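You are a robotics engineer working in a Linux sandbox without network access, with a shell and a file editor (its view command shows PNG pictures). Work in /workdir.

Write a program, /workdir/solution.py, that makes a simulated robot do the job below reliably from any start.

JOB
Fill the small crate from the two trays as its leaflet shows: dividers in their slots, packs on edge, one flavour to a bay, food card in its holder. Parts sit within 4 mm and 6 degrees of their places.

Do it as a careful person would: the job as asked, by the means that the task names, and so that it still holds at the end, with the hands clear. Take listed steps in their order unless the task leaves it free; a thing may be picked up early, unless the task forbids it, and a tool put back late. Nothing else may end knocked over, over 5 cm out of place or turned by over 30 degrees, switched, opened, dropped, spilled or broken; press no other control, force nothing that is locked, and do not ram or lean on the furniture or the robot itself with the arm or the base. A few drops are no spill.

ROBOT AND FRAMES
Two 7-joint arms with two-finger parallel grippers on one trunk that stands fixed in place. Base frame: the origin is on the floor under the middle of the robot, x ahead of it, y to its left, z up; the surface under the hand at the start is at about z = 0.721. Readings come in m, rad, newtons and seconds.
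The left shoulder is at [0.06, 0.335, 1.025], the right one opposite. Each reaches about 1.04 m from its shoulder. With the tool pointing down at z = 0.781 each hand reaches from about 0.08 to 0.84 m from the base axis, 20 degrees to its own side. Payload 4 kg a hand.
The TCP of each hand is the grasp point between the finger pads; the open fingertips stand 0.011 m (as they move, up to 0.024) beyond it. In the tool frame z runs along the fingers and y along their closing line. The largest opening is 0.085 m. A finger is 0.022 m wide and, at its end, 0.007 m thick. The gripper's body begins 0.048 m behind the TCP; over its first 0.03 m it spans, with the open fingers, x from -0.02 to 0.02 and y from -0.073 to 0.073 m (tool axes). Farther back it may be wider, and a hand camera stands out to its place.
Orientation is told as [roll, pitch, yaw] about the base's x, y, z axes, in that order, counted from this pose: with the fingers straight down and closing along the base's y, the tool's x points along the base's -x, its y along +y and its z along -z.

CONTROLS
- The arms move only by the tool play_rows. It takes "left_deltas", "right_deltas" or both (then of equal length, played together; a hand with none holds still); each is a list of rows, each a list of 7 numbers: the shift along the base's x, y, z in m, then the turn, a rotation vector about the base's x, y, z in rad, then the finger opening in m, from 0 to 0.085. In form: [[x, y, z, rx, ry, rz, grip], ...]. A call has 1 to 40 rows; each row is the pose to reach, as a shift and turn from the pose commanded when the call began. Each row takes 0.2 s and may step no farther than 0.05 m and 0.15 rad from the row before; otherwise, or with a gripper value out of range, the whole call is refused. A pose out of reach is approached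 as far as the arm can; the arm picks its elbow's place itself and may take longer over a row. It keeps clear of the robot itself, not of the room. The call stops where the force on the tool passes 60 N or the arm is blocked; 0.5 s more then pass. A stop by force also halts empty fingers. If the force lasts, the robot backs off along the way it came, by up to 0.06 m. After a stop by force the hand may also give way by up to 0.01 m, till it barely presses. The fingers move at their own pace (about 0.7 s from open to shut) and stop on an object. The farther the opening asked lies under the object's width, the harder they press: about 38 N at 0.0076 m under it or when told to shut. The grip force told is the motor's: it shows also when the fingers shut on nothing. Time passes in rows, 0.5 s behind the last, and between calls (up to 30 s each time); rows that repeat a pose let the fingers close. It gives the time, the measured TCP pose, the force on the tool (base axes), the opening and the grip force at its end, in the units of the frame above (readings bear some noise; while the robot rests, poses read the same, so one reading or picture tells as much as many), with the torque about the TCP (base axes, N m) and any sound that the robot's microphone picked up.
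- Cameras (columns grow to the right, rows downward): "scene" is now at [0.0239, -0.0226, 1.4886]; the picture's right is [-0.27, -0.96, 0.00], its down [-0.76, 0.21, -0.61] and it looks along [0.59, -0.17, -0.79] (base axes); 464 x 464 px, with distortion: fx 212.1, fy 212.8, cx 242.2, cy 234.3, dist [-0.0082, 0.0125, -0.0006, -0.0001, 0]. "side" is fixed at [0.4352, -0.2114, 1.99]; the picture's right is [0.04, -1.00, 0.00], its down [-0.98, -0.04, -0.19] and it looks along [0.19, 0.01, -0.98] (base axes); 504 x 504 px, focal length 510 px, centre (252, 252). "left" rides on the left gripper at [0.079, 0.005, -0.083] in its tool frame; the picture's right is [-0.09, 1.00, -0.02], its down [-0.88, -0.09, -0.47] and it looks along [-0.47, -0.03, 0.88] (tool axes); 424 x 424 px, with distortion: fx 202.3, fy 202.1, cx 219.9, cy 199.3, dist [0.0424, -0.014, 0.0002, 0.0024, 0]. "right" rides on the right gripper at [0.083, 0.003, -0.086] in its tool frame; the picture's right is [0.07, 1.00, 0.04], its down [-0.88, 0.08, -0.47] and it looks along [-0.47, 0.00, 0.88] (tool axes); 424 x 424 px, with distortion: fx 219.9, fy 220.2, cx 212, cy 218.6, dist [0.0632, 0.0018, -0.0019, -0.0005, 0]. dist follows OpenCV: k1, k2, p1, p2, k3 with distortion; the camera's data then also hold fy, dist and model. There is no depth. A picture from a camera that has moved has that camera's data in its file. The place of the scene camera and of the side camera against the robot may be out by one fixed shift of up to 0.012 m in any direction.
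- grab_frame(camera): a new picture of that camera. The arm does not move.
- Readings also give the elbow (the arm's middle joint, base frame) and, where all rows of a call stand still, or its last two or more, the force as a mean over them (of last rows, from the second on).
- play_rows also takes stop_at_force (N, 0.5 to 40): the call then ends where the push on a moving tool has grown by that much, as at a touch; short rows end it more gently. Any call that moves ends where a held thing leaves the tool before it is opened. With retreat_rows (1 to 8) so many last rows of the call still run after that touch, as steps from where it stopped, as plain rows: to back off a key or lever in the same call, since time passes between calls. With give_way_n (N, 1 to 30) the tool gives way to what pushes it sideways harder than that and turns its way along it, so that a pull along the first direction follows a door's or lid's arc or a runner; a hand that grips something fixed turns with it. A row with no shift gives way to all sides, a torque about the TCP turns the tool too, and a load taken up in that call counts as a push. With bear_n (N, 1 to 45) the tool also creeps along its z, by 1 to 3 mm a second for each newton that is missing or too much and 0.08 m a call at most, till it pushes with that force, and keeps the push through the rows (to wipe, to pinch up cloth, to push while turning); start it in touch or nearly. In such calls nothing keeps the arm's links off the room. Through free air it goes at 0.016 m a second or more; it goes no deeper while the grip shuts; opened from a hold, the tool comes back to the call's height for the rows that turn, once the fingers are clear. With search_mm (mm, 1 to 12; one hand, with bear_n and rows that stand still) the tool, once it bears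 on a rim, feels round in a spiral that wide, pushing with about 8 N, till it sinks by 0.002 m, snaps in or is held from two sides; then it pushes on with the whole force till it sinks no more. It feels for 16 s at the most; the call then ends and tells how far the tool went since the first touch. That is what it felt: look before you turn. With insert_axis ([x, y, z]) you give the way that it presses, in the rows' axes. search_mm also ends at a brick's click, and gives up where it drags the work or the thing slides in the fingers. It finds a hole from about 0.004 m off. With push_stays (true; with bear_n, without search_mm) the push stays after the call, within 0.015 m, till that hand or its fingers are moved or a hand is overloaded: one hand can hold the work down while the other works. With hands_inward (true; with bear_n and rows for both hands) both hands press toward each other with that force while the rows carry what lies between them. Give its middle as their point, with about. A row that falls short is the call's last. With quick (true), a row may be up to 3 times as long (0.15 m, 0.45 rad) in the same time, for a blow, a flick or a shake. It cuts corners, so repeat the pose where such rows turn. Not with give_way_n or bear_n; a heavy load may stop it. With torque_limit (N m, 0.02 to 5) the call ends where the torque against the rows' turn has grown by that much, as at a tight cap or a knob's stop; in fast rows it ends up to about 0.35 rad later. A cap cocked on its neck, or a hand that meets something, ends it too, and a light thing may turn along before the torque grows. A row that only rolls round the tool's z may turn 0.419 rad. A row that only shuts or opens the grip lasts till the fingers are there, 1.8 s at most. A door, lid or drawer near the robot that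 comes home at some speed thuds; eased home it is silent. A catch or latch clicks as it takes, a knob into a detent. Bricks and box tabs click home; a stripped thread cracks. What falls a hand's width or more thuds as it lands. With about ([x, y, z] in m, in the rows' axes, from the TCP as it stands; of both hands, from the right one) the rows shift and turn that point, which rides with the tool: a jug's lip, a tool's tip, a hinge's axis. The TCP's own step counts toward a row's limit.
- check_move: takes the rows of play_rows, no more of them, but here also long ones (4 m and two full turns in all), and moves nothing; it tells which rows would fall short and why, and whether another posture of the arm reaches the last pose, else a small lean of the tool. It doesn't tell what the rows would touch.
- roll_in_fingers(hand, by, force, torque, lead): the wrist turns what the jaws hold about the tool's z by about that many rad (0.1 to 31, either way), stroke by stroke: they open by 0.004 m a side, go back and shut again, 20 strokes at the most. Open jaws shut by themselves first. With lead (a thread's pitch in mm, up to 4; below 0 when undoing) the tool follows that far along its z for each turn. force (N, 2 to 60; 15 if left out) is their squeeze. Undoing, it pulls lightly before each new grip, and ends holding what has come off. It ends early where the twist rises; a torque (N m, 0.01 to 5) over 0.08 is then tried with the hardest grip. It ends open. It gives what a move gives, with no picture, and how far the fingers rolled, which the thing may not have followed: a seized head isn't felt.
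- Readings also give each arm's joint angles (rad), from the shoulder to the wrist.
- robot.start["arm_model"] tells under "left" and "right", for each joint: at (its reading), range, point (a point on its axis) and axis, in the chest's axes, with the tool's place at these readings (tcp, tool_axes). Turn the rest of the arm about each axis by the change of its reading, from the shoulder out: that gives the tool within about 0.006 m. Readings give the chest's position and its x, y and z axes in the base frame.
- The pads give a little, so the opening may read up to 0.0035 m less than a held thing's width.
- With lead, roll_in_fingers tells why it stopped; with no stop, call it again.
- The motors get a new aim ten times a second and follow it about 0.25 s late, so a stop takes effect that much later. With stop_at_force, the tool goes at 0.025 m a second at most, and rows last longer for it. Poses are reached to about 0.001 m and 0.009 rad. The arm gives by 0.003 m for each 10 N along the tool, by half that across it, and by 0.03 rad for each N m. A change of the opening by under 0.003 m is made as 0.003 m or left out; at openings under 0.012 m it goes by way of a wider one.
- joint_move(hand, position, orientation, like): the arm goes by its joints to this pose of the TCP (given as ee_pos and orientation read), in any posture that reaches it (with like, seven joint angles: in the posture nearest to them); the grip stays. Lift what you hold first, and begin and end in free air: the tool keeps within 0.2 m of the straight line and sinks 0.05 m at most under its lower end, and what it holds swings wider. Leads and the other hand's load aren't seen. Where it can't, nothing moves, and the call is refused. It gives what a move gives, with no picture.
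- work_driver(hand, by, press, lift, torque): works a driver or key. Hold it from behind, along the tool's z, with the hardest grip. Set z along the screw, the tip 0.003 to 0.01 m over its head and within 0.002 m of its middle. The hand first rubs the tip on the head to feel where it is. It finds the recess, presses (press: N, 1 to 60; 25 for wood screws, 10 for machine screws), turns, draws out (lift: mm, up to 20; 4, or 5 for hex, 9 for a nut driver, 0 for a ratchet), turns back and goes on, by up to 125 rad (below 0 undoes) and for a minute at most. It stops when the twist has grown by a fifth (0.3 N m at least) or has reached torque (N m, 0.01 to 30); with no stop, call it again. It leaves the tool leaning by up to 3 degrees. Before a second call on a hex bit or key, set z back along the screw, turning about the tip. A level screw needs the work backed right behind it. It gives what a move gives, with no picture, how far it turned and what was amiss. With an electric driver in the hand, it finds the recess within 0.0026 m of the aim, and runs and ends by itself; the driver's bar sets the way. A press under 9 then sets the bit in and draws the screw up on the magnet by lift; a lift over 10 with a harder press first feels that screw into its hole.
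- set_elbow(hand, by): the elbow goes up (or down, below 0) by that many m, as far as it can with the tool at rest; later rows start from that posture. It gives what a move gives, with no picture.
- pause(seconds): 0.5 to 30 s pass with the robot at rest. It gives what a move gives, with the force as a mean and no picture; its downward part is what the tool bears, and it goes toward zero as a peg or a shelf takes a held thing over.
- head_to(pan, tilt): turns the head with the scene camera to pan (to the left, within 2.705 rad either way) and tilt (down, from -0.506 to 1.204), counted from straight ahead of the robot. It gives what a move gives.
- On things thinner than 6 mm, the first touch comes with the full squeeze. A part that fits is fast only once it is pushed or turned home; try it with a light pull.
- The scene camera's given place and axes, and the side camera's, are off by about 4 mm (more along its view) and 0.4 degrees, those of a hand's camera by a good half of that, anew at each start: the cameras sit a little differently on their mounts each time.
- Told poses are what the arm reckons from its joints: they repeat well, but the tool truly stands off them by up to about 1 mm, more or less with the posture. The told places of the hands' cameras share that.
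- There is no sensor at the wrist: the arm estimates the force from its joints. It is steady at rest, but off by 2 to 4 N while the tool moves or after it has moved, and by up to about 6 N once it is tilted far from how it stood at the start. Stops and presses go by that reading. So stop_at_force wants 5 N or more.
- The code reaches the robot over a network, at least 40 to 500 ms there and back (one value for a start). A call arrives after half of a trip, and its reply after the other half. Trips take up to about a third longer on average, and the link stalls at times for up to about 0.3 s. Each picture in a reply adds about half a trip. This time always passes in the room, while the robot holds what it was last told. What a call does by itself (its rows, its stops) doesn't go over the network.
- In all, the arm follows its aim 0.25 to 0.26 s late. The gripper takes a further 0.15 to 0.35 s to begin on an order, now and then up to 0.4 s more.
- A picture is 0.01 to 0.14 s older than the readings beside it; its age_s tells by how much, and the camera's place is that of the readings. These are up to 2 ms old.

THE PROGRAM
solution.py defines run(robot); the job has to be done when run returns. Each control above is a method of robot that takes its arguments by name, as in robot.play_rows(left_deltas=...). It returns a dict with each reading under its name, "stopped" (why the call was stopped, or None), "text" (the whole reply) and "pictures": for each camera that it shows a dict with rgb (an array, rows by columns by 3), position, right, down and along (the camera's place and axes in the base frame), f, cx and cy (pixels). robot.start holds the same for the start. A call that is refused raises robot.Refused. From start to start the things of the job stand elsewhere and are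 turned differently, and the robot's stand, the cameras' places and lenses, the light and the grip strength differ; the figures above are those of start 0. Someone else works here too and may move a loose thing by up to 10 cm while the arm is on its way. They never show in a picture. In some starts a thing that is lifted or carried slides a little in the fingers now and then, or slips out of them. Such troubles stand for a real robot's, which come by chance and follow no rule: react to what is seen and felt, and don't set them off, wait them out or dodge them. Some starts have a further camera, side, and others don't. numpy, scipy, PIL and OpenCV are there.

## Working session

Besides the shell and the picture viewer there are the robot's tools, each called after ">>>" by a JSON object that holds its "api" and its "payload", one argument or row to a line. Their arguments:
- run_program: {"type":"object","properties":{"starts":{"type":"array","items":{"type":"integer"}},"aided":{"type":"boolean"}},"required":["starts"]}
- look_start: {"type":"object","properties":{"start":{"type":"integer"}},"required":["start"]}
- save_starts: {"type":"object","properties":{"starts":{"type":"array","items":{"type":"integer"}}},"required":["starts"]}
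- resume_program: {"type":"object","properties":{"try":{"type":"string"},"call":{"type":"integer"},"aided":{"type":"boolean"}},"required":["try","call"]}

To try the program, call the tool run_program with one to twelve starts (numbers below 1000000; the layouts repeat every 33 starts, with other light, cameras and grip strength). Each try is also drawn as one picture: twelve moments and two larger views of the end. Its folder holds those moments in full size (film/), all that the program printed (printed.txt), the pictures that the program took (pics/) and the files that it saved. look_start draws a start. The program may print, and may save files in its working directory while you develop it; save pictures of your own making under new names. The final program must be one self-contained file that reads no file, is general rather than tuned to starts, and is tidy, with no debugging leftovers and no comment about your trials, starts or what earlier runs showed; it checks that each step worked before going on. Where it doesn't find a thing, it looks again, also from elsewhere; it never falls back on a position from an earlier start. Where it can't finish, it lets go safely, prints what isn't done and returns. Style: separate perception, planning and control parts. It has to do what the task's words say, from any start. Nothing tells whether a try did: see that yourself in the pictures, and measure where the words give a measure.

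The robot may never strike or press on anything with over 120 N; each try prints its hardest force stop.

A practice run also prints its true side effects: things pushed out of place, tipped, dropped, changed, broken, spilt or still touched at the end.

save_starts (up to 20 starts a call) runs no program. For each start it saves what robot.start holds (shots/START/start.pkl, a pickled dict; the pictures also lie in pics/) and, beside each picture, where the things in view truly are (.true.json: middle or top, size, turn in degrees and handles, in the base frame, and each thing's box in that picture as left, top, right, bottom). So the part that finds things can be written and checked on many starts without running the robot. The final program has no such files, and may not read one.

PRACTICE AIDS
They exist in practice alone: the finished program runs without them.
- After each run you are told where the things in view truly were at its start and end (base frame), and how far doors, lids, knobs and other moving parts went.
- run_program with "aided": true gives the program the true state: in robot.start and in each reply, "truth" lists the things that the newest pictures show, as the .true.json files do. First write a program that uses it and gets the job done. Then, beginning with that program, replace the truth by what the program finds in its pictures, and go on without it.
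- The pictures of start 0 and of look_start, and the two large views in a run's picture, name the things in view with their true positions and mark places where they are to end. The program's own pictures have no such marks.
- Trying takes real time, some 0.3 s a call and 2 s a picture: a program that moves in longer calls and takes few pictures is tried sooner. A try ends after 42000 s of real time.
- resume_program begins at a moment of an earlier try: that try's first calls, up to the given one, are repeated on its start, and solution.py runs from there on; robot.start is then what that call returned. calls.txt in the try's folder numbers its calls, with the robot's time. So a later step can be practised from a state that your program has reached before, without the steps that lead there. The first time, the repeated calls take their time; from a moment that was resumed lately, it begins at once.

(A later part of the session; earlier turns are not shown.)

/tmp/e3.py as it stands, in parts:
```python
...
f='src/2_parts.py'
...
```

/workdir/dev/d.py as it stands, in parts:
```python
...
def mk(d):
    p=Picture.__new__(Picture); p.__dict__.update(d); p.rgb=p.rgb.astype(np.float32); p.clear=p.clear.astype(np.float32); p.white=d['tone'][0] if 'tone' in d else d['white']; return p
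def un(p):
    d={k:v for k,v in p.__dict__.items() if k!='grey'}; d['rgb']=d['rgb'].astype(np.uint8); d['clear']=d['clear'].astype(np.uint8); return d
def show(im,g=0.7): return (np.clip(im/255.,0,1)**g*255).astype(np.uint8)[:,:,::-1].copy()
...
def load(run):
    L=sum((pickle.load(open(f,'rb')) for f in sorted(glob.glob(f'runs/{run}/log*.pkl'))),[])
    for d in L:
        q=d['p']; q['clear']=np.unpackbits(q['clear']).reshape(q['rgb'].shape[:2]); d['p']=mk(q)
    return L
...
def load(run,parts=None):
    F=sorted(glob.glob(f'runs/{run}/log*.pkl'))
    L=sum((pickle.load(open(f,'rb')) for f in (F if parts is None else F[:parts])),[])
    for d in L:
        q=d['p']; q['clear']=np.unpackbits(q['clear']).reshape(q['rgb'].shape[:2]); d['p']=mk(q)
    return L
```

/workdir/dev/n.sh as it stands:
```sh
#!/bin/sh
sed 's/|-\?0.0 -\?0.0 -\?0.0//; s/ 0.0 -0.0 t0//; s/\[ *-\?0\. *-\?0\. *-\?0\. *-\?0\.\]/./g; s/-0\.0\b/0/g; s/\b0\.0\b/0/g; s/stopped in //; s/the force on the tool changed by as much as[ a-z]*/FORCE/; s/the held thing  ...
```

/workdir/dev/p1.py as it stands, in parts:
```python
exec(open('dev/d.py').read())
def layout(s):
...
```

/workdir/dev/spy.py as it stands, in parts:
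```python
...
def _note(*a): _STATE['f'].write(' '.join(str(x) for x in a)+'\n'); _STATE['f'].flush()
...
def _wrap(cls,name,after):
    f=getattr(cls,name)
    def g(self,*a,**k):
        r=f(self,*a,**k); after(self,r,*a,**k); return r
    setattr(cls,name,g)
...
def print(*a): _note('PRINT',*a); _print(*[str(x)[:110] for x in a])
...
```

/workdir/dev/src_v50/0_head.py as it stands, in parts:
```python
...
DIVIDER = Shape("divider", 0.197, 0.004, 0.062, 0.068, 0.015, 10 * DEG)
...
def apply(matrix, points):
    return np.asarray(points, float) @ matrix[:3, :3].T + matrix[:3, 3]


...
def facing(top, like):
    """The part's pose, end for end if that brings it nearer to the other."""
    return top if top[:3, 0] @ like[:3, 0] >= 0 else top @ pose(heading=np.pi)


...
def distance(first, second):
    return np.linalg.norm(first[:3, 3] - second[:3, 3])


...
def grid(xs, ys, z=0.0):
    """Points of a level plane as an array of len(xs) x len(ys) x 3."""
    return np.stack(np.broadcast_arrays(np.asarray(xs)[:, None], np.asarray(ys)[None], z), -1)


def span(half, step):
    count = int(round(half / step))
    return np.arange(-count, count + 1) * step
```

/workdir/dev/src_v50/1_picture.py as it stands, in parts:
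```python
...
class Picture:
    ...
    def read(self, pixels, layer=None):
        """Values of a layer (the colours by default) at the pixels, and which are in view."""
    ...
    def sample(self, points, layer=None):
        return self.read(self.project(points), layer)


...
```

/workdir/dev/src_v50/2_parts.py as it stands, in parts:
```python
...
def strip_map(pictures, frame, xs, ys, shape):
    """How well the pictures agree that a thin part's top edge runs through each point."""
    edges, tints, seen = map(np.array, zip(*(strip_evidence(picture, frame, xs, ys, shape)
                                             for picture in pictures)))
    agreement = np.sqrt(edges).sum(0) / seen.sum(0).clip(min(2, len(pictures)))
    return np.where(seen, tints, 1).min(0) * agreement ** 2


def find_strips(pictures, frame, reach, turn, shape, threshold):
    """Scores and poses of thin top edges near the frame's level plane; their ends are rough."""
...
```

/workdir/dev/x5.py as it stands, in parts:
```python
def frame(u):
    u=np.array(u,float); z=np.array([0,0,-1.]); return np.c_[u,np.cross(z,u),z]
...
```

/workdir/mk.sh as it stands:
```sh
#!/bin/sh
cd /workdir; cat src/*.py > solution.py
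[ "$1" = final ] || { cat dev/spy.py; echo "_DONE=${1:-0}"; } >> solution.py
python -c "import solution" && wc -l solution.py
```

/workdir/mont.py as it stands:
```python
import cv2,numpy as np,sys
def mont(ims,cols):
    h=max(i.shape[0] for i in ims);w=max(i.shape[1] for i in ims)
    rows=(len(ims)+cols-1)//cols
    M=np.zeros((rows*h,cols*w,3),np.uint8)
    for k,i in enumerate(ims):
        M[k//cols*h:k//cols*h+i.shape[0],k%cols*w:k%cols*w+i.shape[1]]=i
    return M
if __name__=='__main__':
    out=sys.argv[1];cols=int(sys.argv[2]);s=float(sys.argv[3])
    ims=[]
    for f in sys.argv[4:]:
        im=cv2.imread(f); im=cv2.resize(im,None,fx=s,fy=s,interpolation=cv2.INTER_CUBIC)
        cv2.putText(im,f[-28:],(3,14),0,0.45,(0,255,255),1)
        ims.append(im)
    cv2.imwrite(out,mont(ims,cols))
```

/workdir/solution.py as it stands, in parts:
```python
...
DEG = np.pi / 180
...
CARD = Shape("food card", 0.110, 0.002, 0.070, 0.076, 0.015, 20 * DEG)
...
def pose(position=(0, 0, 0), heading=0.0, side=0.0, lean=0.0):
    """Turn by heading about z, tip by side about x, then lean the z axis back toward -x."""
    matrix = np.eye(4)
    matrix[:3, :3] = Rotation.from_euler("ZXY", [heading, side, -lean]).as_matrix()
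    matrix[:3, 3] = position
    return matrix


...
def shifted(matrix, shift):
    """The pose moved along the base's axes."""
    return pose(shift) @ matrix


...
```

View /workdir/v/a.png

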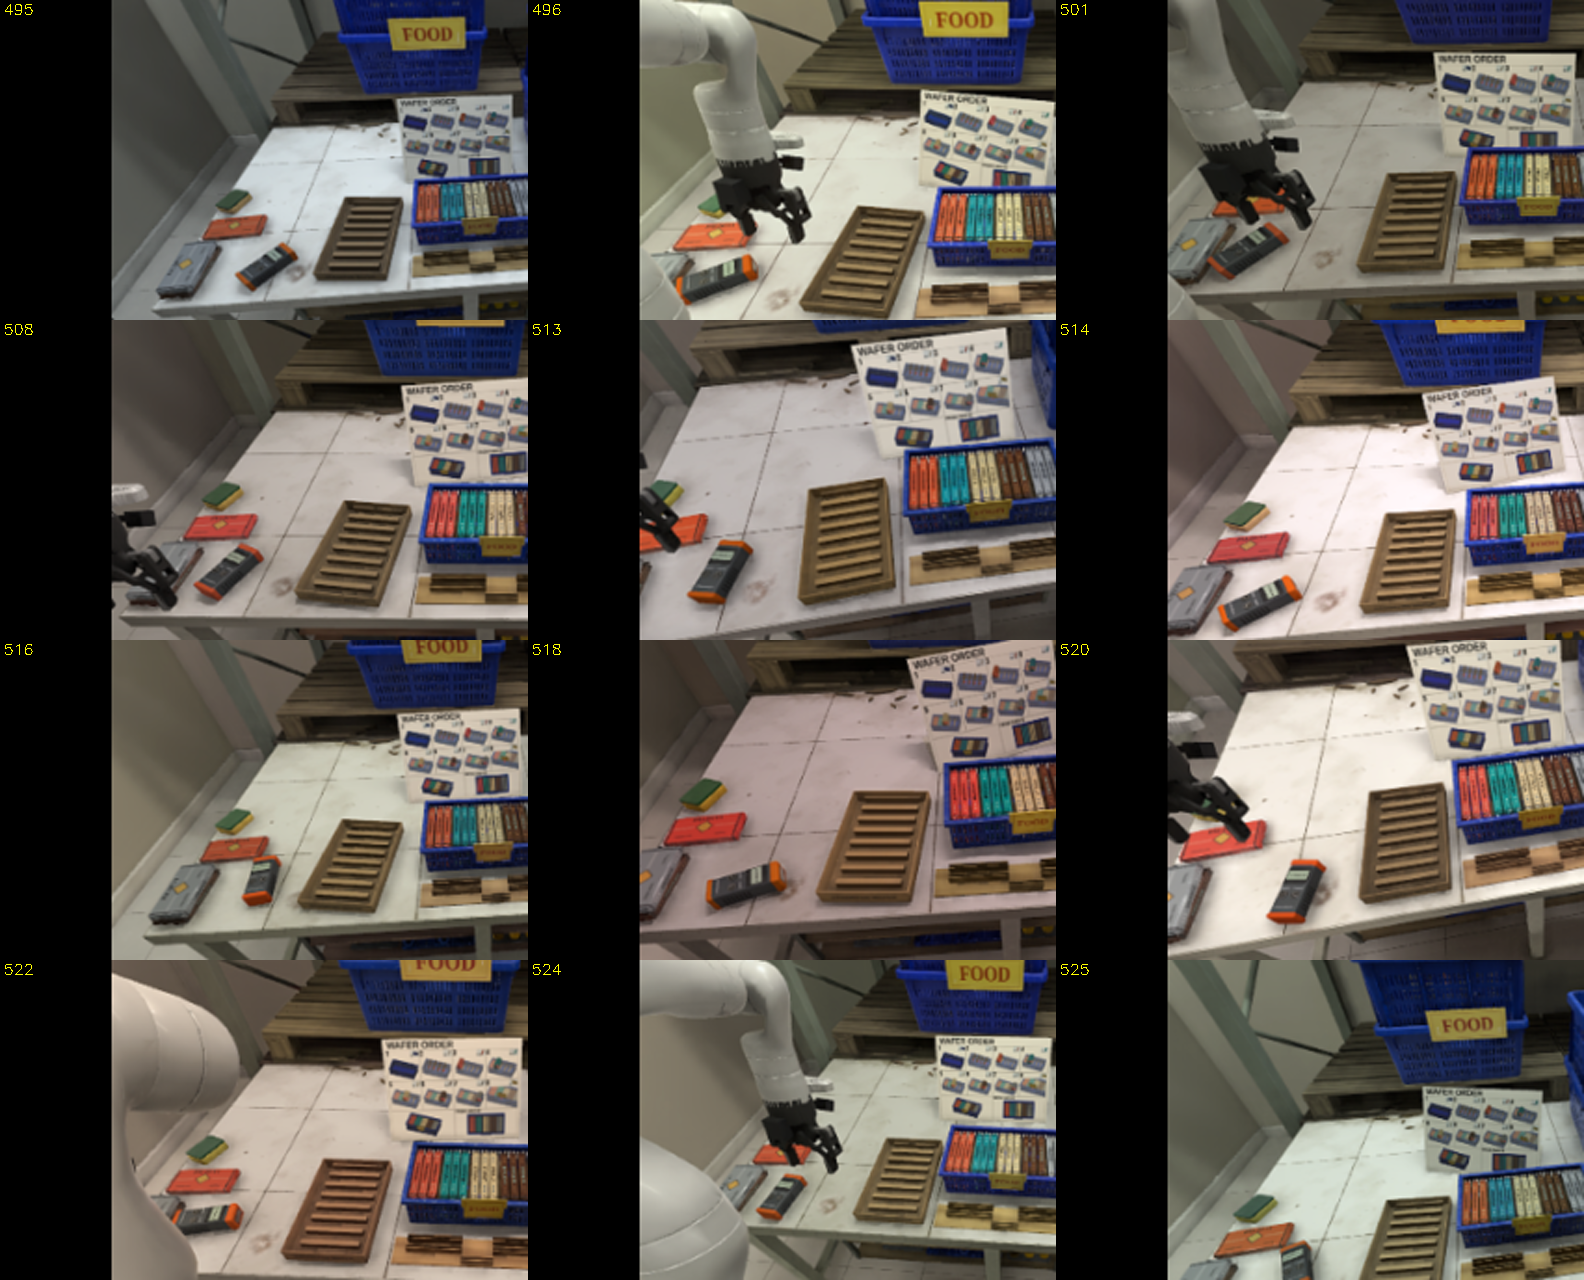

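```bash
cd /workdir && cat > /tmp/l.py <<'E'
exec(open('dev/d.py').read())
ims=[]
for r in sorted(glob.glob('runs/050*')):
    im=cv2.imread(sorted(glob.glob(r+'/film/11_*'))[0]); f=im.astype(float)
    teal=cv2.blur(((f[...,1]>1.7*f[...,2])&(f[...,1]>.8*f[...,0])&(f[...,1]>60)).astype(np.float32),(13,25)); y,x=np.unravel_index(teal.argmax(),teal.shape)
    im=im[y-28:y+48,x-30:x+120]; im=cv2.resize(im,(525,266),interpolation=cv2.INTER_CUBIC); im=show(im[...,::-1],.8); cv2.putText(im,r[-3:],(3,14),0,.5,(0,0,255),2); ims.append(im)
cv2.imwrite('v/a.png',mont(ims,3))
E
python /tmp/l.py
```

```text
(no output)
```

View /workdir/v/a.png

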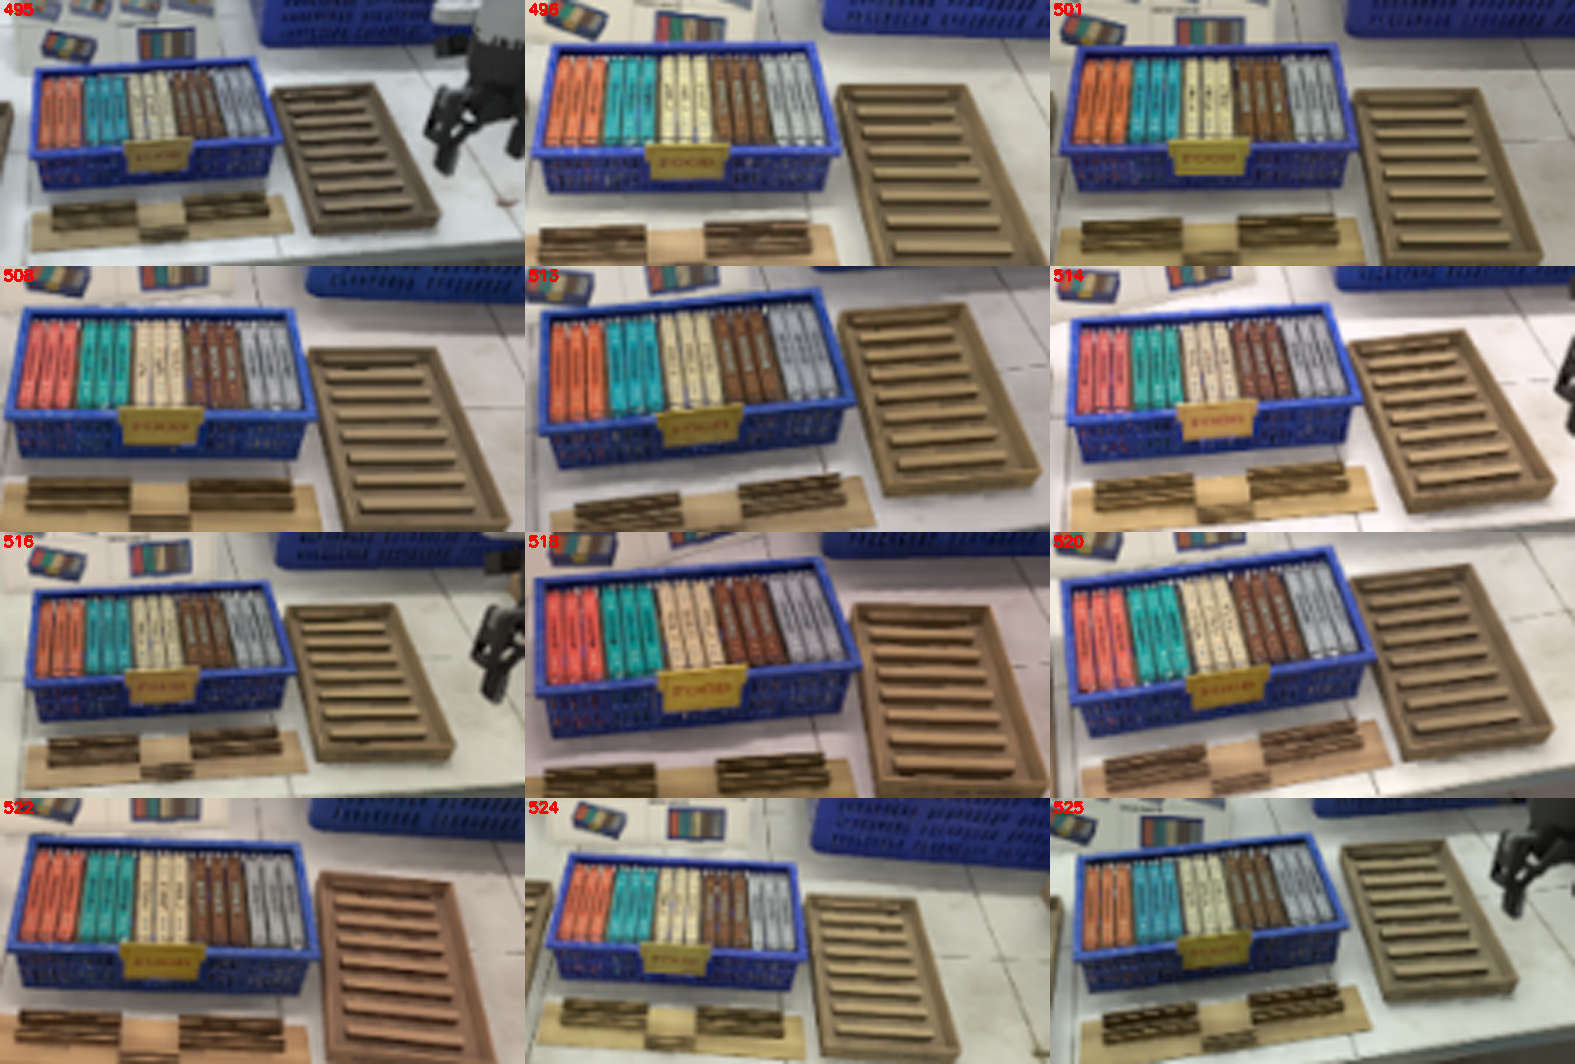

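```bash
cd /workdir && ./mk.sh && cat >> solution.py <<'E'

_N=[0]
def _upset(s,r,b,t):
    _N[0]+=1; n=_N[0]
    def mv(c,x,y,a): c.frame=shifted(c.frame@pose(heading=a*DEG),(x,y,0)); _note('UPSET',n,x,y,a)
    if n==2: mv(b.crate,-.04,.06,8)
    if n==4: mv(t.source.carrier,-.015,.05,5)
    if n==8: mv(t.source.carrier,-.04,-.05,0)
    if n==12: mv(b.crate,0,-.078,0)
    if n==16: mv(t.source.carrier,-.02,0,10)
    if n==19: mv(b.crate,-.09,0,-10)
    if t.source.shape is CARD and not _STATE.get('c'): _STATE['c']=1; mv(t.source.carrier,0,.035,0)
_wrap(Handler,'__init__',_upset)
E
tail -14 solution.py > dev/upset.py; python -c "import solution"
```

```text
1703 solution.py
```

>>> {"api": "run_program", "payload": {
  "starts": [600,604,611],
  "aided": true
}}

```text
start 600: the program ran to its end; ended at 2856 s after 1028 calls; force stops 0; side effects: none; picture: runs/051_start600/film.png
truly, at the start (base frame, m): small blue crate middle [0.746, 0.112, 0.773], turned -82.0 degrees; card divider middle [0.555, 0.194, 0.76], turned -80.0 degrees; card divider middle [0.592, -0.019, 0.76], turned 100.0 degrees; card divider middle [0.527, 0.189, 0.76], turned -80.0 degrees; card divider middle [0.563, -0.024, 0.76], turned 100.0 degrees; food card middle [0.516, 0.078, 0.764], turned 100.0 degrees; vanilla tray pack middle [0.473, 0.42, 0.771], turned -80.0 degrees; strawberry tray pack middle [0.513, 0.427, 0.771], turned -80.0 degrees; pandan tray pack middle [0.552, 0.434, 0.771], turned -80.0 degrees; chocolate tray pack middle [0.592, 0.44, 0.771], turned -80.0 degrees; strawberry tray pack middle [0.631, 0.447, 0.771], turned -80.0 degrees; orange tray pack middle [0.67, 0.454, 0.771], turned -80.0 degrees; vanilla tray pack middle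 [0.749, 0.467, 0.771], turned -80.0 degrees; pandan tray pack middle [0.71, 0.46, 0.771], turned -80.0 degrees; chocolate tray pack middle [0.572, -0.252, 0.771], turned 98.0 degrees; pandan tray pack middle [0.651, -0.241, 0.771], turned -82.0 degrees
truly, at the end (base frame, m): small blue crate middle [0.746, 0.112, 0.773], turned -82.0 degrees; card divider middle [0.745, 0.151, 0.758], turned -172.0 degrees; card divider middle [0.592, -0.044, 0.777], turned 103.0 degrees; card divider middle [0.735, 0.228, 0.758], turned -172.0 degrees; card divider middle [0.757, 0.074, 0.758], turned -172.0 degrees; food card middle [0.635, 0.094, 0.81], turned -82.0 degrees; vanilla tray pack middle [0.748, 0.138, 0.771], turned -172.0 degrees; strawberry tray pack middle [0.725, 0.291, 0.771], turned -172.0 degrees; pandan tray pack middle [0.736, 0.214, 0.771], turned -172.0 degrees; chocolate tray pack middle [0.758, 0.059, 0.771], turned -171.0 degrees; strawberry tray pack middle [0.728, 0.266, 0.771], turned -172.0 degrees; orange tray pack middle [0.775, -0.042, 0.771], turned -172.0 degrees; vanilla tray pack middle [0.751, 0.113, 0.771], turned -172.0 degrees; pandan tray pack middle [0.74, 0.19, 0.771], turned -172.0 degrees; chocolate tray pack middle [0.762, 0.035, 0.771], turned 9.0 degrees; pandan tray pack middle [0.742, 0.163, 0.771], turned 8.0 degrees
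divider 4: the divider does not go down into its seat
divider 4: no such part is seen within reach
divider 4: no such part is seen within reach
divider 4: no such part is seen within reach
pandan pack 1: the pack is not to be seen where it stood
chocolate pack 2: the pack is not to be seen where it stood
food card: reaching down: stopped in row 12 (left hand): the force on the tool changed by as much as was asked
food card: no such part is seen within reach
Not in place: divider 4.

start 604: the program ran to its end; ended at 1610 s after 648 calls; force stops 0; side effects: none; picture: runs/051_start604/film.png
truly, at the start (base frame, m): small blue crate middle [0.727, -0.092, 0.777], turned -91.0 degrees; card divider middle [0.553, 0.029, 0.764], turned -90.0 degrees; card divider middle [0.555, -0.187, 0.764], turned 90.0 degrees; card divider middle [0.524, 0.028, 0.764], turned -90.0 degrees; card divider middle [0.526, -0.188, 0.764], turned 90.0 degrees; food card middle [0.496, -0.08, 0.768], turned 90.0 degrees; vanilla tray pack middle [0.512, 0.258, 0.775], turned -89.0 degrees; strawberry tray pack middle [0.552, 0.259, 0.775], turned -89.0 degrees; pandan tray pack middle [0.592, 0.259, 0.775], turned -89.0 degrees; chocolate tray pack middle [0.632, 0.259, 0.775], turned -89.0 degrees; strawberry tray pack middle [0.672, 0.26, 0.775], turned -89.0 degrees; orange tray pack middle [0.712, 0.26, 0.775], turned -89.0 degrees; vanilla tray pack middle [0.752, 0.261, 0.775], turned 91.0 degrees; pandan tray pack middle [0.792, 0.261, 0.775], turned 91.0 degrees; chocolate tray pack middle [0.513, -0.448, 0.775], turned 95.0 degrees; pandan tray pack middle [0.553, -0.445, 0.775], turned 95.0 degrees
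truly, at the end (base frame, m): small blue crate middle [0.727, -0.092, 0.777], turned -91.0 degrees; card divider middle [0.729, -0.209, 0.762], turned 179.0 degrees; card divider middle [0.731, -0.131, 0.762], turned -1.0 degrees; card divider middle [0.735, 0.025, 0.762], turned 179.0 degrees; card divider middle [0.733, -0.053, 0.762], turned -2.0 degrees; food card middle [0.615, -0.09, 0.814], turned 89.0 degrees; vanilla tray pack middle [0.732, -0.091, 0.775], turned 179.0 degrees; strawberry tray pack middle [0.737, 0.088, 0.775], turned 179.0 degrees; pandan tray pack middle [0.734, -0.014, 0.775], turned 179.0 degrees; chocolate tray pack middle [0.73, -0.195, 0.775], turned 178.0 degrees; strawberry tray pack middle [0.736, 0.064, 0.775], turned 179.0 degrees; orange tray pack middle [0.727, -0.273, 0.775], turned 179.0 degrees; vanilla tray pack middle [0.733, -0.116, 0.775], turned 178.0 degrees; pandan tray pack middle [0.734, -0.039, 0.775], turned 178.0 degrees; chocolate tray pack middle [0.731, -0.146, 0.775], turned -2.0 degrees; pandan tray pack middle [0.734, 0.01, 0.775], turned -2.0 degrees
divider 4: the divider is not to be seen where it stood
strawberry pack 3: the pack is not to be seen where it stood
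chocolate pack 1: the pack is not to be seen where it stood
food card: the food card is gripped far off its middle
The crate is filled.

start 611: the program ran to its end; ended at 1889 s after 835 calls; force stops 0; side effects: none; picture: runs/051_start611/film.png
truly, at the start (base frame, m): small blue crate middle [0.639, 0.217, 0.768], turned -76.0 degrees; card divider middle [0.46, 0.282, 0.755], turned -76.0 degrees; card divider middle [0.514, 0.073, 0.755], turned 104.0 degrees; card divider middle [0.432, 0.275, 0.755], turned -76.0 degrees; card divider middle [0.472, 0.069, 0.755], turned 103.0 degrees; food card middle [0.431, 0.163, 0.759], turned 104.0 degrees; vanilla tray pack middle [0.36, 0.501, 0.766], turned -76.0 degrees; strawberry tray pack middle [0.398, 0.511, 0.766], turned -76.0 degrees; pandan tray pack middle [0.437, 0.521, 0.766], turned -76.0 degrees; chocolate tray pack middle [0.476, 0.531, 0.766], turned -76.0 degrees; strawberry tray pack middle [0.515, 0.541, 0.766], turned -76.0 degrees; orange tray pack middle [0.553, 0.551, 0.766], turned -76.0 degrees; vanilla tray pack middle [0.718, -0.114, 0.766], turned -67.0 degrees; pandan tray pack middle [0.571, -0.177, 0.766], turned -67.0 degrees; chocolate tray pack middle [0.534, -0.193, 0.766], turned 114.0 degrees; pandan tray pack middle [0.645, -0.146, 0.766], turned -67.0 degrees
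truly, at the end (base frame, m): small blue crate middle [0.641, 0.217, 0.768], turned -75.0 degrees; card divider middle [0.636, 0.256, 0.753], turned -165.0 degrees; card divider middle [0.675, 0.105, 0.753], turned -165.0 degrees; card divider middle [0.615, 0.331, 0.753], turned -165.0 degrees; card divider middle [0.655, 0.18, 0.753], turned -165.0 degrees; food card middle [0.532, 0.188, 0.805], turned -75.0 degrees; vanilla tray pack middle [0.639, 0.242, 0.766], turned -165.0 degrees; strawberry tray pack middle [0.598, 0.393, 0.766], turned -165.0 degrees; pandan tray pack middle [0.618, 0.317, 0.766], turned -165.0 degrees; chocolate tray pack middle [0.658, 0.165, 0.766], turned -165.0 degrees; strawberry tray pack middle [0.604, 0.369, 0.766], turned -165.0 degrees; orange tray pack middle [0.679, 0.09, 0.766], turned -165.0 degrees; vanilla tray pack middle [0.651, 0.196, 0.766], turned 15.0 degrees; pandan tray pack middle [0.626, 0.294, 0.766], turned 15.0 degrees; chocolate tray pack middle [0.666, 0.142, 0.766], turned -165.0 degrees; pandan tray pack middle [0.631, 0.27, 0.766], turned 15.0 degrees
divider 4: the divider does not go down into its seat
strawberry pack 1: the pack slipped out while lifting
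strawberry pack 2: the pack is not to be seen where it stood
pandan pack 2: the crate's rim is not to be seen
vanilla pack 2: the pack is not to be seen where it stood
chocolate pack 1: the crate's rim is not to be seen
food card: reaching down: stopped in row 13 (left hand): the force on the tool changed by as much as was asked
The crate is filled.
```

```bash
cd /workdir && for s in 600 611; do grep -A14 "UPSET 4" runs/051_start$s/notes.txt | sh dev/n.sh | grep -v "^ [a-z]* -\?[0-9]"; echo; done; grep -A12 "UPSET 12" runs/051_start611/notes.txt | sh dev/n.sh | cut -c1-100; grep -A9 "UPSET 19" runs/051_start611/notes.txt | sh dev/n.sh| cut -c1-100; grep -A5 "UPSET 2[0-9]" runs/051_start600/notes.txt | sh dev/n.sh
```

```text
UPSET 4 -0.015 0.05 5
 locate #33 0.1 2.5 0|-2.4 0 0
 crate #34 True -0.2 -1.1 0 80 44
 held #34 -20.0 0 0 w 4.0 f 18
 ! 113 right t 297.1 row 17 (right hand): FORCE[] [-2.4, -0.2, 2.8] tip [ 13. -117. 91.]
 ! 115 right t 300.1 row 4 (right hand): FORCE[] [-0.6, 2.4, 1.6] tip [ 14. -115. 91.]
 ! 117 right t 303.1 row 4 (right hand): FORCE[] [-1.1, 1.0, 1.5] tip [ 14. -118. 90.]
 ! 119 right t 306.2 row 5 (right hand): FORCE[] [-0.9, 1.0, 0.3] tip [ 14. -114. 90.]
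 ! 121 right t 309.4 row 5 (right hand): FORCE[] [-1.0, -0.1, 1.6] tip [ 14. -119. 90.]
 ! 122 right t 312.0 ['right hand out of reach, approached as far as the arm can: row 9 (row 9: joint 4 at its en'] [-1.8, 1.0, 0] tip [ 12. -120. 181
 ! 124 right t 323.0 row 29 (right hand): FORCE[] [-1.7, 1.8, 2.9] tip [-186. -61. 92.]
PRINT divider 4: the divider does not go down into its seat
calib share 0.83
 crate #46 True -0.3 -0.6 0 121 73
 locate #46 divider 4 NONE

UPSET 4 -0.015 0.05 5
 locate #34 0 -0.5 0|-2.4 0 0
 crate #35 True 0.2 -0.1 0 75 55
 held #35 7.5 0 0 w 3.9 f 19
 ! 114 left t 278.1 row 16 (left hand): FORCE[] [-1.2, -0.6, -0.6] tip [ -4. -117. 95.]
 ! 116 left t 281.0 row 5 (left hand): FORCE[] [-0.2, -0.1, -1.5] tip [ -5. -116. 94.]
 ! 118 left t 283.7 row 4 (left hand): FORCE[] [-0.1, 0.6, -1.7] tip [ -5. -118. 94.]
 ! 120 left t 286.5 row 4 (left hand): FORCE[] [0.1, 0.4, -0.6] tip [ -5. -115. 94.]
 ! 122 left t 289.3 row 4 (left hand): FORCE[] [1.1, 0, -0.1] tip [ -4. -119. 94.]
 ! 125 left t 302.6 row 28 (left hand): FORCE[] [-1.3, 0.3, -1.4] tip [-164. -60. 96.]
PRINT divider 4: the divider does not go down into its seat
calib share 0.86
 crate #47 True -0.5 0.7 0|0.2 0 0 106 73
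 locate #47 divider 4 NONE
 crate #48 True 0.5 -1.2 0|-0.2 0 0 77 57

UPSET 12 0 -0.078 0
 locate #109 0 0.1 0|-0.1 0 0 s0.87 TRUE pand 0.1 0.2 0.8|-0.3
 grip 19.1: 20.7/3.4 
 grip 18.1: 20.5/6.2 
 crate #110 False 0 0 0 13 0
 crate #110 False 0 0 0 13 0
 crate #111 False 0 0 0 15 1
 crate #111 False 0 0 0 15 1
 crate #112 False 0 0 0 10 0
 crate #112 False 0 0 0 10 0
 crate #113 False 0 0 0 0 1
 crate #113 False 0 0 0 0 1
PRINT pandan pack 2: the crate's rim is not to be seen
UPSET 19 -0.09 0 -10
 locate #187 0 -0.2 0|-0.1 0 0 s0.83 TRUE choc -0.6 -0.7 0.8|-0.2
 grip 19.1: 21.6/17.7 
 crate #188 False 0 0 0 0 2
 crate #188 False 0 0 0 0 2
 crate #189 False 0 0 0 0 0
 crate #189 False 0 0 0 0 0
 crate #190 False 0 0 0 0 0
 crate #190 False 0 0 0 0 0
 crate #191 False 0 0 0 1 2
UPSET 22 0 0.035 0
 locate #327 0.1 -6.0 0|1.2 0 0
 ! 914 left t 2562.0 row 12 (left hand): FORCE[] [-0.6, -0.3, 1.9] tip [-236. 40. 101.]
PRINT food card: reaching down: row 12 (left hand): FORCE; the commanded pose now lies on the row's line, as far along as the tool got
calib share 0.83
 crate #339 True 0 0 0 121 73
```

```bash
cd /workdir && grep -h "  grip " runs/0{48,49,51}*/notes.txt | awk -F/ '{print int($2/3)*3}' | sort -n | uniq -c | tr '\n' ';'; echo; grep -B2 -E "  grip .*/(1[3-9]|[2-9][0-9])\." runs/0{48,49,51}*/notes.txt | sed 's/runs.//; s/.notes.txt//' | sh dev/n.sh | cut -c1-110; cat > dev/e6.py <<'E'
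exec(open('dev/d.py').read())
H=[]
for run in sorted(glob.glob('runs/04[389]*/log00.pkl')):
    run=run[5:-10]; L=load(run)
    for i,d in enumerate(L):
        if d['tag'] and d['tag'][0] in('divider','food card') and d.get('spots') and distance(d['spots'][0][1],d['tag'][2])<1e-6:
            shape=DIVIDER if d['tag'][0]=='divider' else CARD
            p=d['p']; f=find_strips([p],d['tag'][2],(0,.007),2.4*DEG,shape,.25)
            if f: H.append((run,i,shape is CARD,un(p),facing(f[0][1],p.hand)))
pickle.dump(H,open('v/hover.pkl','wb'))
rows=[]
for run,i,c,p,t in sorted(H,key=lambda h:h[2]):
    p=mk(p); shape=(DIVIDER,CARD)[c]; xs=shape.length/2+np.arange(-.22,.08,.001)
    m=strip_map([p],t,xs,span(.001,.0005),shape).max(1); col,seen=p.sample(apply(t,grid(xs,[0])))
    r=np.stack([m*255]*3,-1); r[~seen[:,0]]=(120,0,0); r[220]=(0,0,255); rows+=[r]*6
cv2.imwrite('v/a.png',cv2.resize(np.array(rows).astype(np.uint8),None,fx=3,fy=1,interpolation=cv2.INTER_NEAREST)); print(len(H))
E
python dev/e6.py
```

```text
      1 0;    298 3;     81 6;      2 9;     32 15;     37 18;
048_start118-T call 308 t 738.1 chocolate right lean 5 . . [-174. -350.] > [ 0. -54.]
048_start118- locate #83 0 0.6 0|-0.1 0 0 s0.86 TRUE choc -0.5 0.8 0 t0
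048_start118: grip 19.1: 21.2/20.7 
--
048_start118-T call 323 t 772.9 chocolate right lean 5 . . [ -55. -345.] > [ -0. -78.]
048_start118- locate #87 -0.1 0.1 0|0.2 0 0 s0.88
048_start118: grip 19.1: 21.2/20.7 
--
048_start118-T call 338 t 807.5 chocolate right lean 25 [ 0. -6. -6. -0.] . [-86. 353.] > [ 0. -102.]
048_start118- locate #91 0 0 0 s0.82 TRUE choc -1.0 0.2 0|0.7
048_start118: grip 19.1: 21.6/20.1 
--
048_start120-T call 361 t 916.4 chocolate right lean 0 . . [ -74. -338.] > [ -0. -54.]
048_start120- locate #106 0 0 0|-0.1 0 0 s0.89 TRUE choc 0.6 0.3 0.3|-0.2
048_start120: grip 19.1: 21.2/19.2 
--
048_start120-T call 376 t 953.4 chocolate right lean 10 [180. 2. 2. 0.] . [ 46. -343.] > [ 0. -78.]
048_start120- locate #110 0.1 0.9 0|-0.2 0 0 s0.71
048_start120: grip 19.1: 21.2/19.2 
--
048_start120-T call 393 t 998.0 chocolate left lean 5 . . [-83. 414.] > [-202. 430.]
048_start120- locate #114 0 -0.2 0|0.2 0 0 s0.87 TRUE choc -0.5 -1.3 0.3|-0.2
048_start120: grip 19.1: 21.2/20.1 
--
048_start120-T call 409 t 1037.6 chocolate right lean 25 . . [-203. 430.] > [ 0. -102.]
048_start120- locate #118 0 -0.3 0|-0.2 0 0 s0.84 TRUE choc -0.1 -0.1 0.3|0.2
048_start120: grip 19.1: 21.2/19.3 
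--
048_start134-T call 257 t 622.9 chocolate left lean 0 . . [-84. 344.] > [ -0. -54.]
048_start134- locate #71 0.1 -0.1 0 s0.85 TRUE choc -0.1 -0.5 -0.5|0.4
048_start134: grip 19.1: 21.2/18.7 
--
048_start134-T call 273 t 661.1 chocolate right lean 10 . . [ -85. -354.] > [ -0. -78.]
048_start134- locate #75 0.1 0.2 0|0.1 0 0 s0.83 TRUE choc -0.5 0.1 -0.5|-0.2
048_start134: grip 19.1: 21.2/19.3 
--
048_start134-T call 288 t 693.3 chocolate right lean 10 . . [ -45. -350.] > [ 0. -102.]
048_start134- locate #79 0 0.2 0|0.3 0 0 s0.82
048_start134: grip 19.1: 21.2/19.4 
--
048_start137-T call 251 t 660.4 chocolate right lean 10 . . [ -47. -337.] > [ -0. -54.]
048_start137- locate #70 0.1 -0.1 0|0.2 0 0 s0.78
048_start137: grip 19.1: 21.8/16.8 
--
048_start137-T call 266 t 697.5 chocolate right lean 5 . . [ -6. -336.] > [ 0. -78.]
048_start137- locate #74 0.1 0.3 0 s0.76 TRUE choc -1.2 0.5 -0.2|-0.3
048_start137: grip 19.1: 21.8/16.3 
--
048_start137-T call 282 t 741.5 chocolate left lean 20 . . [-96. 366.] > [ 0. -102.]
048_start137- locate #78 0 0 0 s0.85 TRUE choc 0.5 -0.4 -0.2|0
048_start137: grip 19.1: 21.8/16.8 
--
048_start207-T call 253 t 612.3 chocolate right lean 0 . . [-126. -342.] > [ 0. -54.]
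048_start207- locate #70 -0.1 0 0|0.1 0 0 s0.90
048_start207: grip 19.1: 21.2/19.2 
--
048_start207-T call 269 t 652.2 chocolate left lean 15 . . [-86. 347.] > [ 0. -78.]
048_start207- locate #74 0.3 -0.2 0|-0.3 0 0 s0.76 TRUE choc 0.1 -0.7 -0.1|0.5
048_start207: grip 19.1: 21.2/18.5 
--
048_start207-T call 284 t 685.2 chocolate left lean 20 . . [ 36. 345.] > [ -0. -102.]
048_start207- locate #78 0.2 0.2 0 s0.71 TRUE choc -0.3 -0.9 -0.1|0.2
048_start207: grip 19.1: 21.2/19.2 
--
048_start222-T call 335 t 896.9 chocolate right lean 0 . . [-118. -343.] > [ -0. -54.]
048_start222- locate #98 0 -0.1 0|0.3 0 0 s0.84
048_start222: grip 19.1: 21.1/17.4 
--
048_start222-T call 350 t 933.4 chocolate right lean 0 . . [ -78. -348.] > [ 0. -78.]
048_start222- locate #102 -0.1 0 0|0.2 0 0 s0.82 TRUE choc 0.1 -0.1 0.2|0.3
048_start222: grip 19.1: 21.6/17.4 
--
048_start222-T call 366 t 976.7 chocolate left lean 30 . . [-84. 378.] > [ 0. -102.]
048_start222- locate #106 -0.1 0 0|0.1 0 0 s0.84 TRUE choc -0.5 -0.2 0.2|0.5
048_start222: grip 19.1: 21.1/17.2 
--
048_start303-T call 260 t 627.2 chocolate left lean 15 . . [-108. 349.] > [ -0. -54.]
048_start303- locate #72 0 0.1 0 s0.82 TRUE choc -1.2 -0.4 0|0.3
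048_start303: grip 19.1: 21.1/18.1 
--
048_start303-T call 276 t 666.0 chocolate right lean 20 . . [-230. -335.] > [ -0. -78.]
048_start303- locate #76 0.2 -0.2 0|0.1 0 0 s0.84 TRUE choc -0.2 -0.1 0 t0
048_start303: grip 19.1: 21.1/18.6 
--
048_start303-T call 291 t 699.0 chocolate right lean 20 . . [-112. -336.] > [ 0. -102.]
048_start303- locate #80 0.1 -0.2 0|-0.1 0 0 s0.76
048_start303: grip 19.1: 21.1/18.9 
--
048_start308-T call 427 t 1104.2 chocolate right lean 10 . . [-219. -342.] > [ -0. -54.]
048_start308- locate #127 -0.2 -0.2 0 s0.82 TRUE choc 1.0 0.4 -0.3|0.3
048_start308: grip 19.1: 21.1/17.5 
--
048_start308-T call 442 t 1140.8 chocolate right lean 5 . . [ -20. -338.] > [ 0. -78.]
048_start308- locate #131 0.1 -0.1 0|0.2 0 0 s0.85
048_start308: grip 19.1: 21.1/17.5 
--
048_start308-T call 458 t 1183.8 chocolate left lean 20 . . [-146. 381.] > [ -0. -102.]
048_start308- locate #135 0.1 -0.1 0|-0.2 0 0 s0.77 TRUE choc 0.7 -0.1 -0.3|-0.1
048_start308: grip 19.1: 21.5/18.4 
--
048_start314-T call 246 t 589.5 chocolate left lean 0 . . [-84. 344.] > [ -0. -54.]
048_start314- locate #70 -0.1 -0.2 0|0.1 0 0 s0.79 TRUE choc -0.2 -1.4 1.0|-0.5
048_start314: grip 19.1: 21.3/19.9 
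--
048_start314-T call 261 t 624.2 chocolate left lean 5 [180. 0. 0. 0.] . [-207. -371.] > [ -0. -78.]
048_start314- locate #74 0 0 0 s0.88 TRUE choc -0.5 0.3 1.0|0.2
048_start314: grip 19.1: 21.3/19.3 
--
048_start314-T call 276 t 658.4 chocolate left lean 25 [180. 0. 0. 0.] . [ 29. -333.] > [ -0. -102.]
048_start314- locate #78 0 0.1 0 s0.83
048_start314: grip 19.1: 21.3/20.0 
--
049_start308-T call 255 t 675.0 chocolate right lean 5 . . [-216. -330.] > [ -0. -54.]
049_start308- locate #70 -0.2 -0.5 0|-0.1 0 0 s0.81 TRUE choc 0.8 0.7 0|0.2
049_start308: grip 19.1: 21.1/17.7 
--
049_start308-T call 270 t 712.3 chocolate right lean 5 . . [ -18. -332.] > [ -0. -78.]
049_start308- locate #74 0.2 0 0|0.1 0 0 s0.83
049_start308: grip 19.1: 21.1/17.8 
--
049_start308-T call 286 t 755.8 chocolate left lean 15 . . [-117. 390.] > [ -0. -102.]
049_start308- locate #78 0 -0.1 0|-0.1 0 0 s0.83 TRUE choc 0.8 -0.4 0 t0
049_start308: grip 19.1: 21.5/17.8 
--
049_start398-T call 257 t 648.7 chocolate left lean 0 . . [-84. 345.] > [ 0. -54.]
049_start398- locate #70 0.1 -0.1 0 s0.82 TRUE choc -0.6 -0.7 0.1|0.5
049_start398: grip 19.1: 21.2/18.2 
--
049_start398-T call 273 t 687.7 chocolate right lean 10 . . [ -85. -353.] > [ 0. -78.]
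049_start398- locate #74 0 0.2 0|-0.1 0 0 s0.88 TRUE choc -0.7 0.2 0.1|-0.3
049_start398: grip 19.1: 21.2/18.3 
--
049_start398-T call 288 t 721.5 chocolate right lean 10 . . [ -46. -350.] > [ -0. -102.]
049_start398- locate #78 -0.2 0.4 0|0.1 0 0 s0.86
049_start398: grip 19.1: 21.2/18.8 
--
049_start401-T call 260 t 667.8 chocolate right lean 5 . . [ -47. -336.] > [ -0. -54.]
049_start401- locate #71 0 -0.2 0 s0.87
049_start401: grip 19.1: 21.1/17.0 
--
049_start401-T call 275 t 704.6 chocolate right lean 5 . . [ -7. -335.] > [ -0. -78.]
049_start401- locate #75 0 0.1 0|0.2 0 0 s0.84 TRUE choc -0.7 0.1 -1.3|-0.8
049_start401: grip 19.1: 21.8/16.9 
--
049_start401-T call 291 t 747.1 chocolate left lean 20 . . [-95. 369.] > [ 0. -102.]
049_start401- locate #79 0.1 -0.2 0 s0.82 TRUE choc 0 -0.5 -1.3|-0.3
049_start401: grip 19.1: 21.1/17.0 
--
049_start405-T call 253 t 704.7 chocolate right lean 0 . . [-126. -342.] > [ 0. -54.]
049_start405- locate #70 -0.1 0.1 0|0.2 0 0 s0.87
049_start405: grip 19.1: 21.2/18.2 
--
049_start405-T call 269 t 750.8 chocolate left lean 15 . . [-85. 345.] > [ -0. -78.]
049_start405- locate #74 0.2 -0.2 0|-0.1 0 0 s0.76 TRUE choc 0.2 -0.7 0.1|0.4
049_start405: grip 19.1: 21.2/18.1 
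--
049_start405-T call 284 t 788.5 chocolate left lean 20 . . [ 35. 345.] > [ -0. -102.]
049_start405- locate #78 0.2 0.2 0 s0.75 TRUE choc -0.5 -0.7 0.1|0.4
049_start405: grip 19.1: 21.2/18.5 
--
049_start406-T call 263 t 722.1 chocolate right lean 5 . . [-210. -364.] > [ 0. -54.]
049_start406- locate #71 0.2 -0.1 0|0.1 0 0 s0.88 TRUE choc 0.7 0.8 0|-0.3
049_start406: grip 19.1: 21.2/16.8 
--
049_start406-T call 278 t 758.6 chocolate right lean 0 . . [-132. -352.] > [ 0. -78.]
049_start406- locate #75 0.1 -0.1 0 s0.87
049_start406: grip 19.1: 21.2/17.4 
--
049_start406-T call 294 t 805.2 chocolate left lean 40 . . [-113. 349.] > [ 0. -102.]
049_start406- locate #79 0.1 -0.1 0|0.1 0 0 s0.88 TRUE choc -1.2 0.7 0|0.2
049_start406: grip 19.1: 21.2/16.5 
--
049_start408-T call 264 t 634.7 chocolate left lean 0 . . [-88. 357.] > [ -0. -54.]
049_start408- locate #76 0 -0.1 0|0.1 0 0 s0.81 TRUE choc 0.2 -0.5 0.4|-0.1
049_start408: grip 19.1: 21.2/16.7 
--
049_start408-T call 280 t 674.6 chocolate right lean 0 . . [-119. -342.] > [ -0. -78.]
049_start408- locate #80 0.1 -0.1 0|0.1 0 0 s0.86 TRUE choc -0.2 -0.1 0.4|0.1
049_start408: grip 19.1: 21.2/16.1 
--
049_start408-T call 295 t 708.8 chocolate right lean 0 . . [ 40. -332.] > [ -0. -102.]
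049_start408- locate #84 0.1 0 0 s0.86
049_start408: grip 19.1: 21.2/16.7 
--
049_start412-T call 352 t 819.4 chocolate right lean 0 . . [-203. -327.] > [ -0. -54.]
049_start412- locate #107 0 -0.4 0|0.1 0 0 s0.83 TRUE choc 0.8 -0.2 1.0|0.1
049_start412: grip 19.1: 21.2/19.5 
--
049_start412-T call 367 t 851.4 chocolate right lean 0 . . [ -86. -345.] > [ -0. -78.]
049_start412- locate #111 0 -0.2 0|-0.1 0 0 s0.85
049_start412: grip 19.1: 21.2/19.2 
--
049_start412-T call 383 t 890.1 chocolate left lean 25 . . [-83. 398.] > [ -0. -102.]
049_start412- locate #115 0.1 -0.1 0|-0.2 0 0 s0.76 TRUE choc -0.7 -0.9 1.0|0.5
049_start412: grip 19.1: 21.2/19.9 
--
049_start420-T call 270 t 651.5 chocolate right lean 0 . . [-118. -345.] > [ -0. -54.]
049_start420- locate #73 0 0 0|0.1 0 0 s0.89
049_start420: grip 19.1: 21.2/17.1 
--
049_start420-T call 285 t 683.6 chocolate right lean 0 . . [ -78. -347.] > [ -0. -78.]
049_start420- locate #77 0 0.1 0|-0.2 0 0 s0.88 TRUE choc 0.3 0.2 0.3|0.3
049_start420: grip 19.1: 21.2/17.4 
--
049_start420-T call 301 t 722.3 chocolate left lean 30 . . [-84. 378.] > [ 0. -102.]
049_start420- locate #81 0 0 0|-0.2 0 0 s0.84 TRUE choc -1.3 -0.5 0.3|0.4
049_start420: grip 19.1: 21.6/17.2 
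--
049_start424-T call 266 t 658.2 chocolate right lean 10 . . [ -34. -361.] > [ 0. -54.]
049_start424- locate #71 0.1 0.1 0|0.2 0 0 s0.85
049_start424: grip 19.1: 21.1/20.0 
--
049_start424-T call 275 t 677.7 chocolate right lean 10 . . [ -34. -362.] > [ 0. -54.]
049_start424- locate #72 -0.1 0.4 0|0.4 0 0 s0.83
049_start424: grip 19.1: 21.1/20.0 
--
049_start424-T call 290 t 708.6 chocolate right lean 5 [180. 1. 1. 0.] . [ 7. -361.] > [ -0. -78.]
049_start424- locate #76 0 0.2 0|-0.1 0 0 s0.90 TRUE choc -0.4 -0.4 1.1|0.4
049_start424: grip 19.1: 21.6/20.0 
--
049_start424-T call 307 t 750.2 chocolate left lean 30 . . [-82. 374.] > [ 0. -102.]
049_start424- locate #80 0 0 0 s0.88 TRUE choc -0.6 -0.5 1.1|0.2
049_start424: grip 19.1: 21.1/19.7 
--
049_start426-T call 247 t 584.6 chocolate right lean 0 . . [ -14. -364.] > [ -0. -54.]
049_start426- locate #70 0 0 0|0.1 0 0 s0.91
049_start426: grip 19.1: 21.2/18.6 
--
049_start426-T call 262 t 618.3 chocolate right lean 0 . . [ 65. -371.] > [ 0. -78.]
049_start426- locate #74 0 0 0 s0.91 TRUE choc 0.5 -0.1 0.4|0.5
049_start426: grip 19.1: 21.2/19.0 
--
049_start426-T call 277 t 651.6 chocolate right lean 20 . . [-90. 352.] > [ -0. -102.]
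049_start426- locate #78 0 0.1 0 s0.90 TRUE choc -0.6 -0.1 0.4|0.4
049_start426: grip 19.1: 21.2/18.7 
--
049_start428-T call 249 t 614.3 chocolate right lean 0 . . [-179. -342.] > [ -0. -54.]
049_start428- locate #70 0.1 -0.1 0 s0.85
049_start428: grip 19.1: 21.2/17.0 
--
049_start428-T call 264 t 647.0 chocolate right lean 0 . . [ -59. -342.] > [ 0. -78.]
049_start428- locate #74 0 -0.1 0|-0.1 0 0 s0.91 TRUE choc -0.6 -0.4 0.4|0.2
049_start428: grip 19.1: 21.2/16.6 
--
049_start428-T call 279 t 682.1 chocolate right lean 10 . . [-107. 367.] > [ -0. -102.]
049_start428- locate #78 -0.1 -0.1 0|-0.2 0 0 s0.82 TRUE choc -0.8 -0.6 0.4 t0
049_start428: grip 19.1: 21.6/16.0 
--
051_start604-T call 453 t 1138.3 chocolate right lean 5 . . [-210. -362.] > [ -0. -54.]
051_start604- locate #153 0.1 0 0.3 s0.81 TRUE choc 0.2 -0.1 0.1|-0.1
051_start604: grip 19.1: 21.2/16.8 
--
051_start604-T call 468 t 1174.6 chocolate right lean 0 . . [-131. -351.] > [ -0. -78.]
051_start604- locate #157 0 -0.6 0.3 s0.86
051_start604: grip 19.1: 21.2/16.8 
--
051_start604-UPSET 19 -0.09 0 -10
051_start604- locate #161 0 0.1 0.1 s0.92 TRUE choc -1.0 0 0.3|0.3
051_start604: grip 19.1: 21.2/20.5 
--
051_start611-UPSET 19 -0.09 0 -10
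051_start611- locate #187 0 -0.2 0|-0.1 0 0 s0.83 TRUE choc -0.6 -0.7 0.8|-0.2
051_start611: grip 19.1: 21.6/17.7 
--
051_start611-T call 658 t 1493.0 chocolate left lean 0 . . [-84. 345.] > [ 0. -54.]
051_start611- locate #218 0.1 -0.2 0.1 s0.81 TRUE choc 0.1 -0.9 0.8|-0.1
051_start611: grip 19.1: 21.2/17.7 
--
051_start611-T call 673 t 1526.1 chocolate left lean 5 [180. 0. 0. 0.] . [-213. -367.] > [ -0. -78.]
051_start611- locate #222 0 0 0 s0.89 TRUE choc 0 0.7 0.9|0.3
051_start611: grip 19.1: 21.2/17.3 
--
051_start611-T call 688 t 1559.5 chocolate left lean 25 [180. 1. 1. 0.] . [ 24. -333.] > [ 0. -102.]
051_start611- locate #226 0 -0.1 0|-0.1 0 0 s0.87
051_start611: grip 19.1: 21.2/17.4 
174
```

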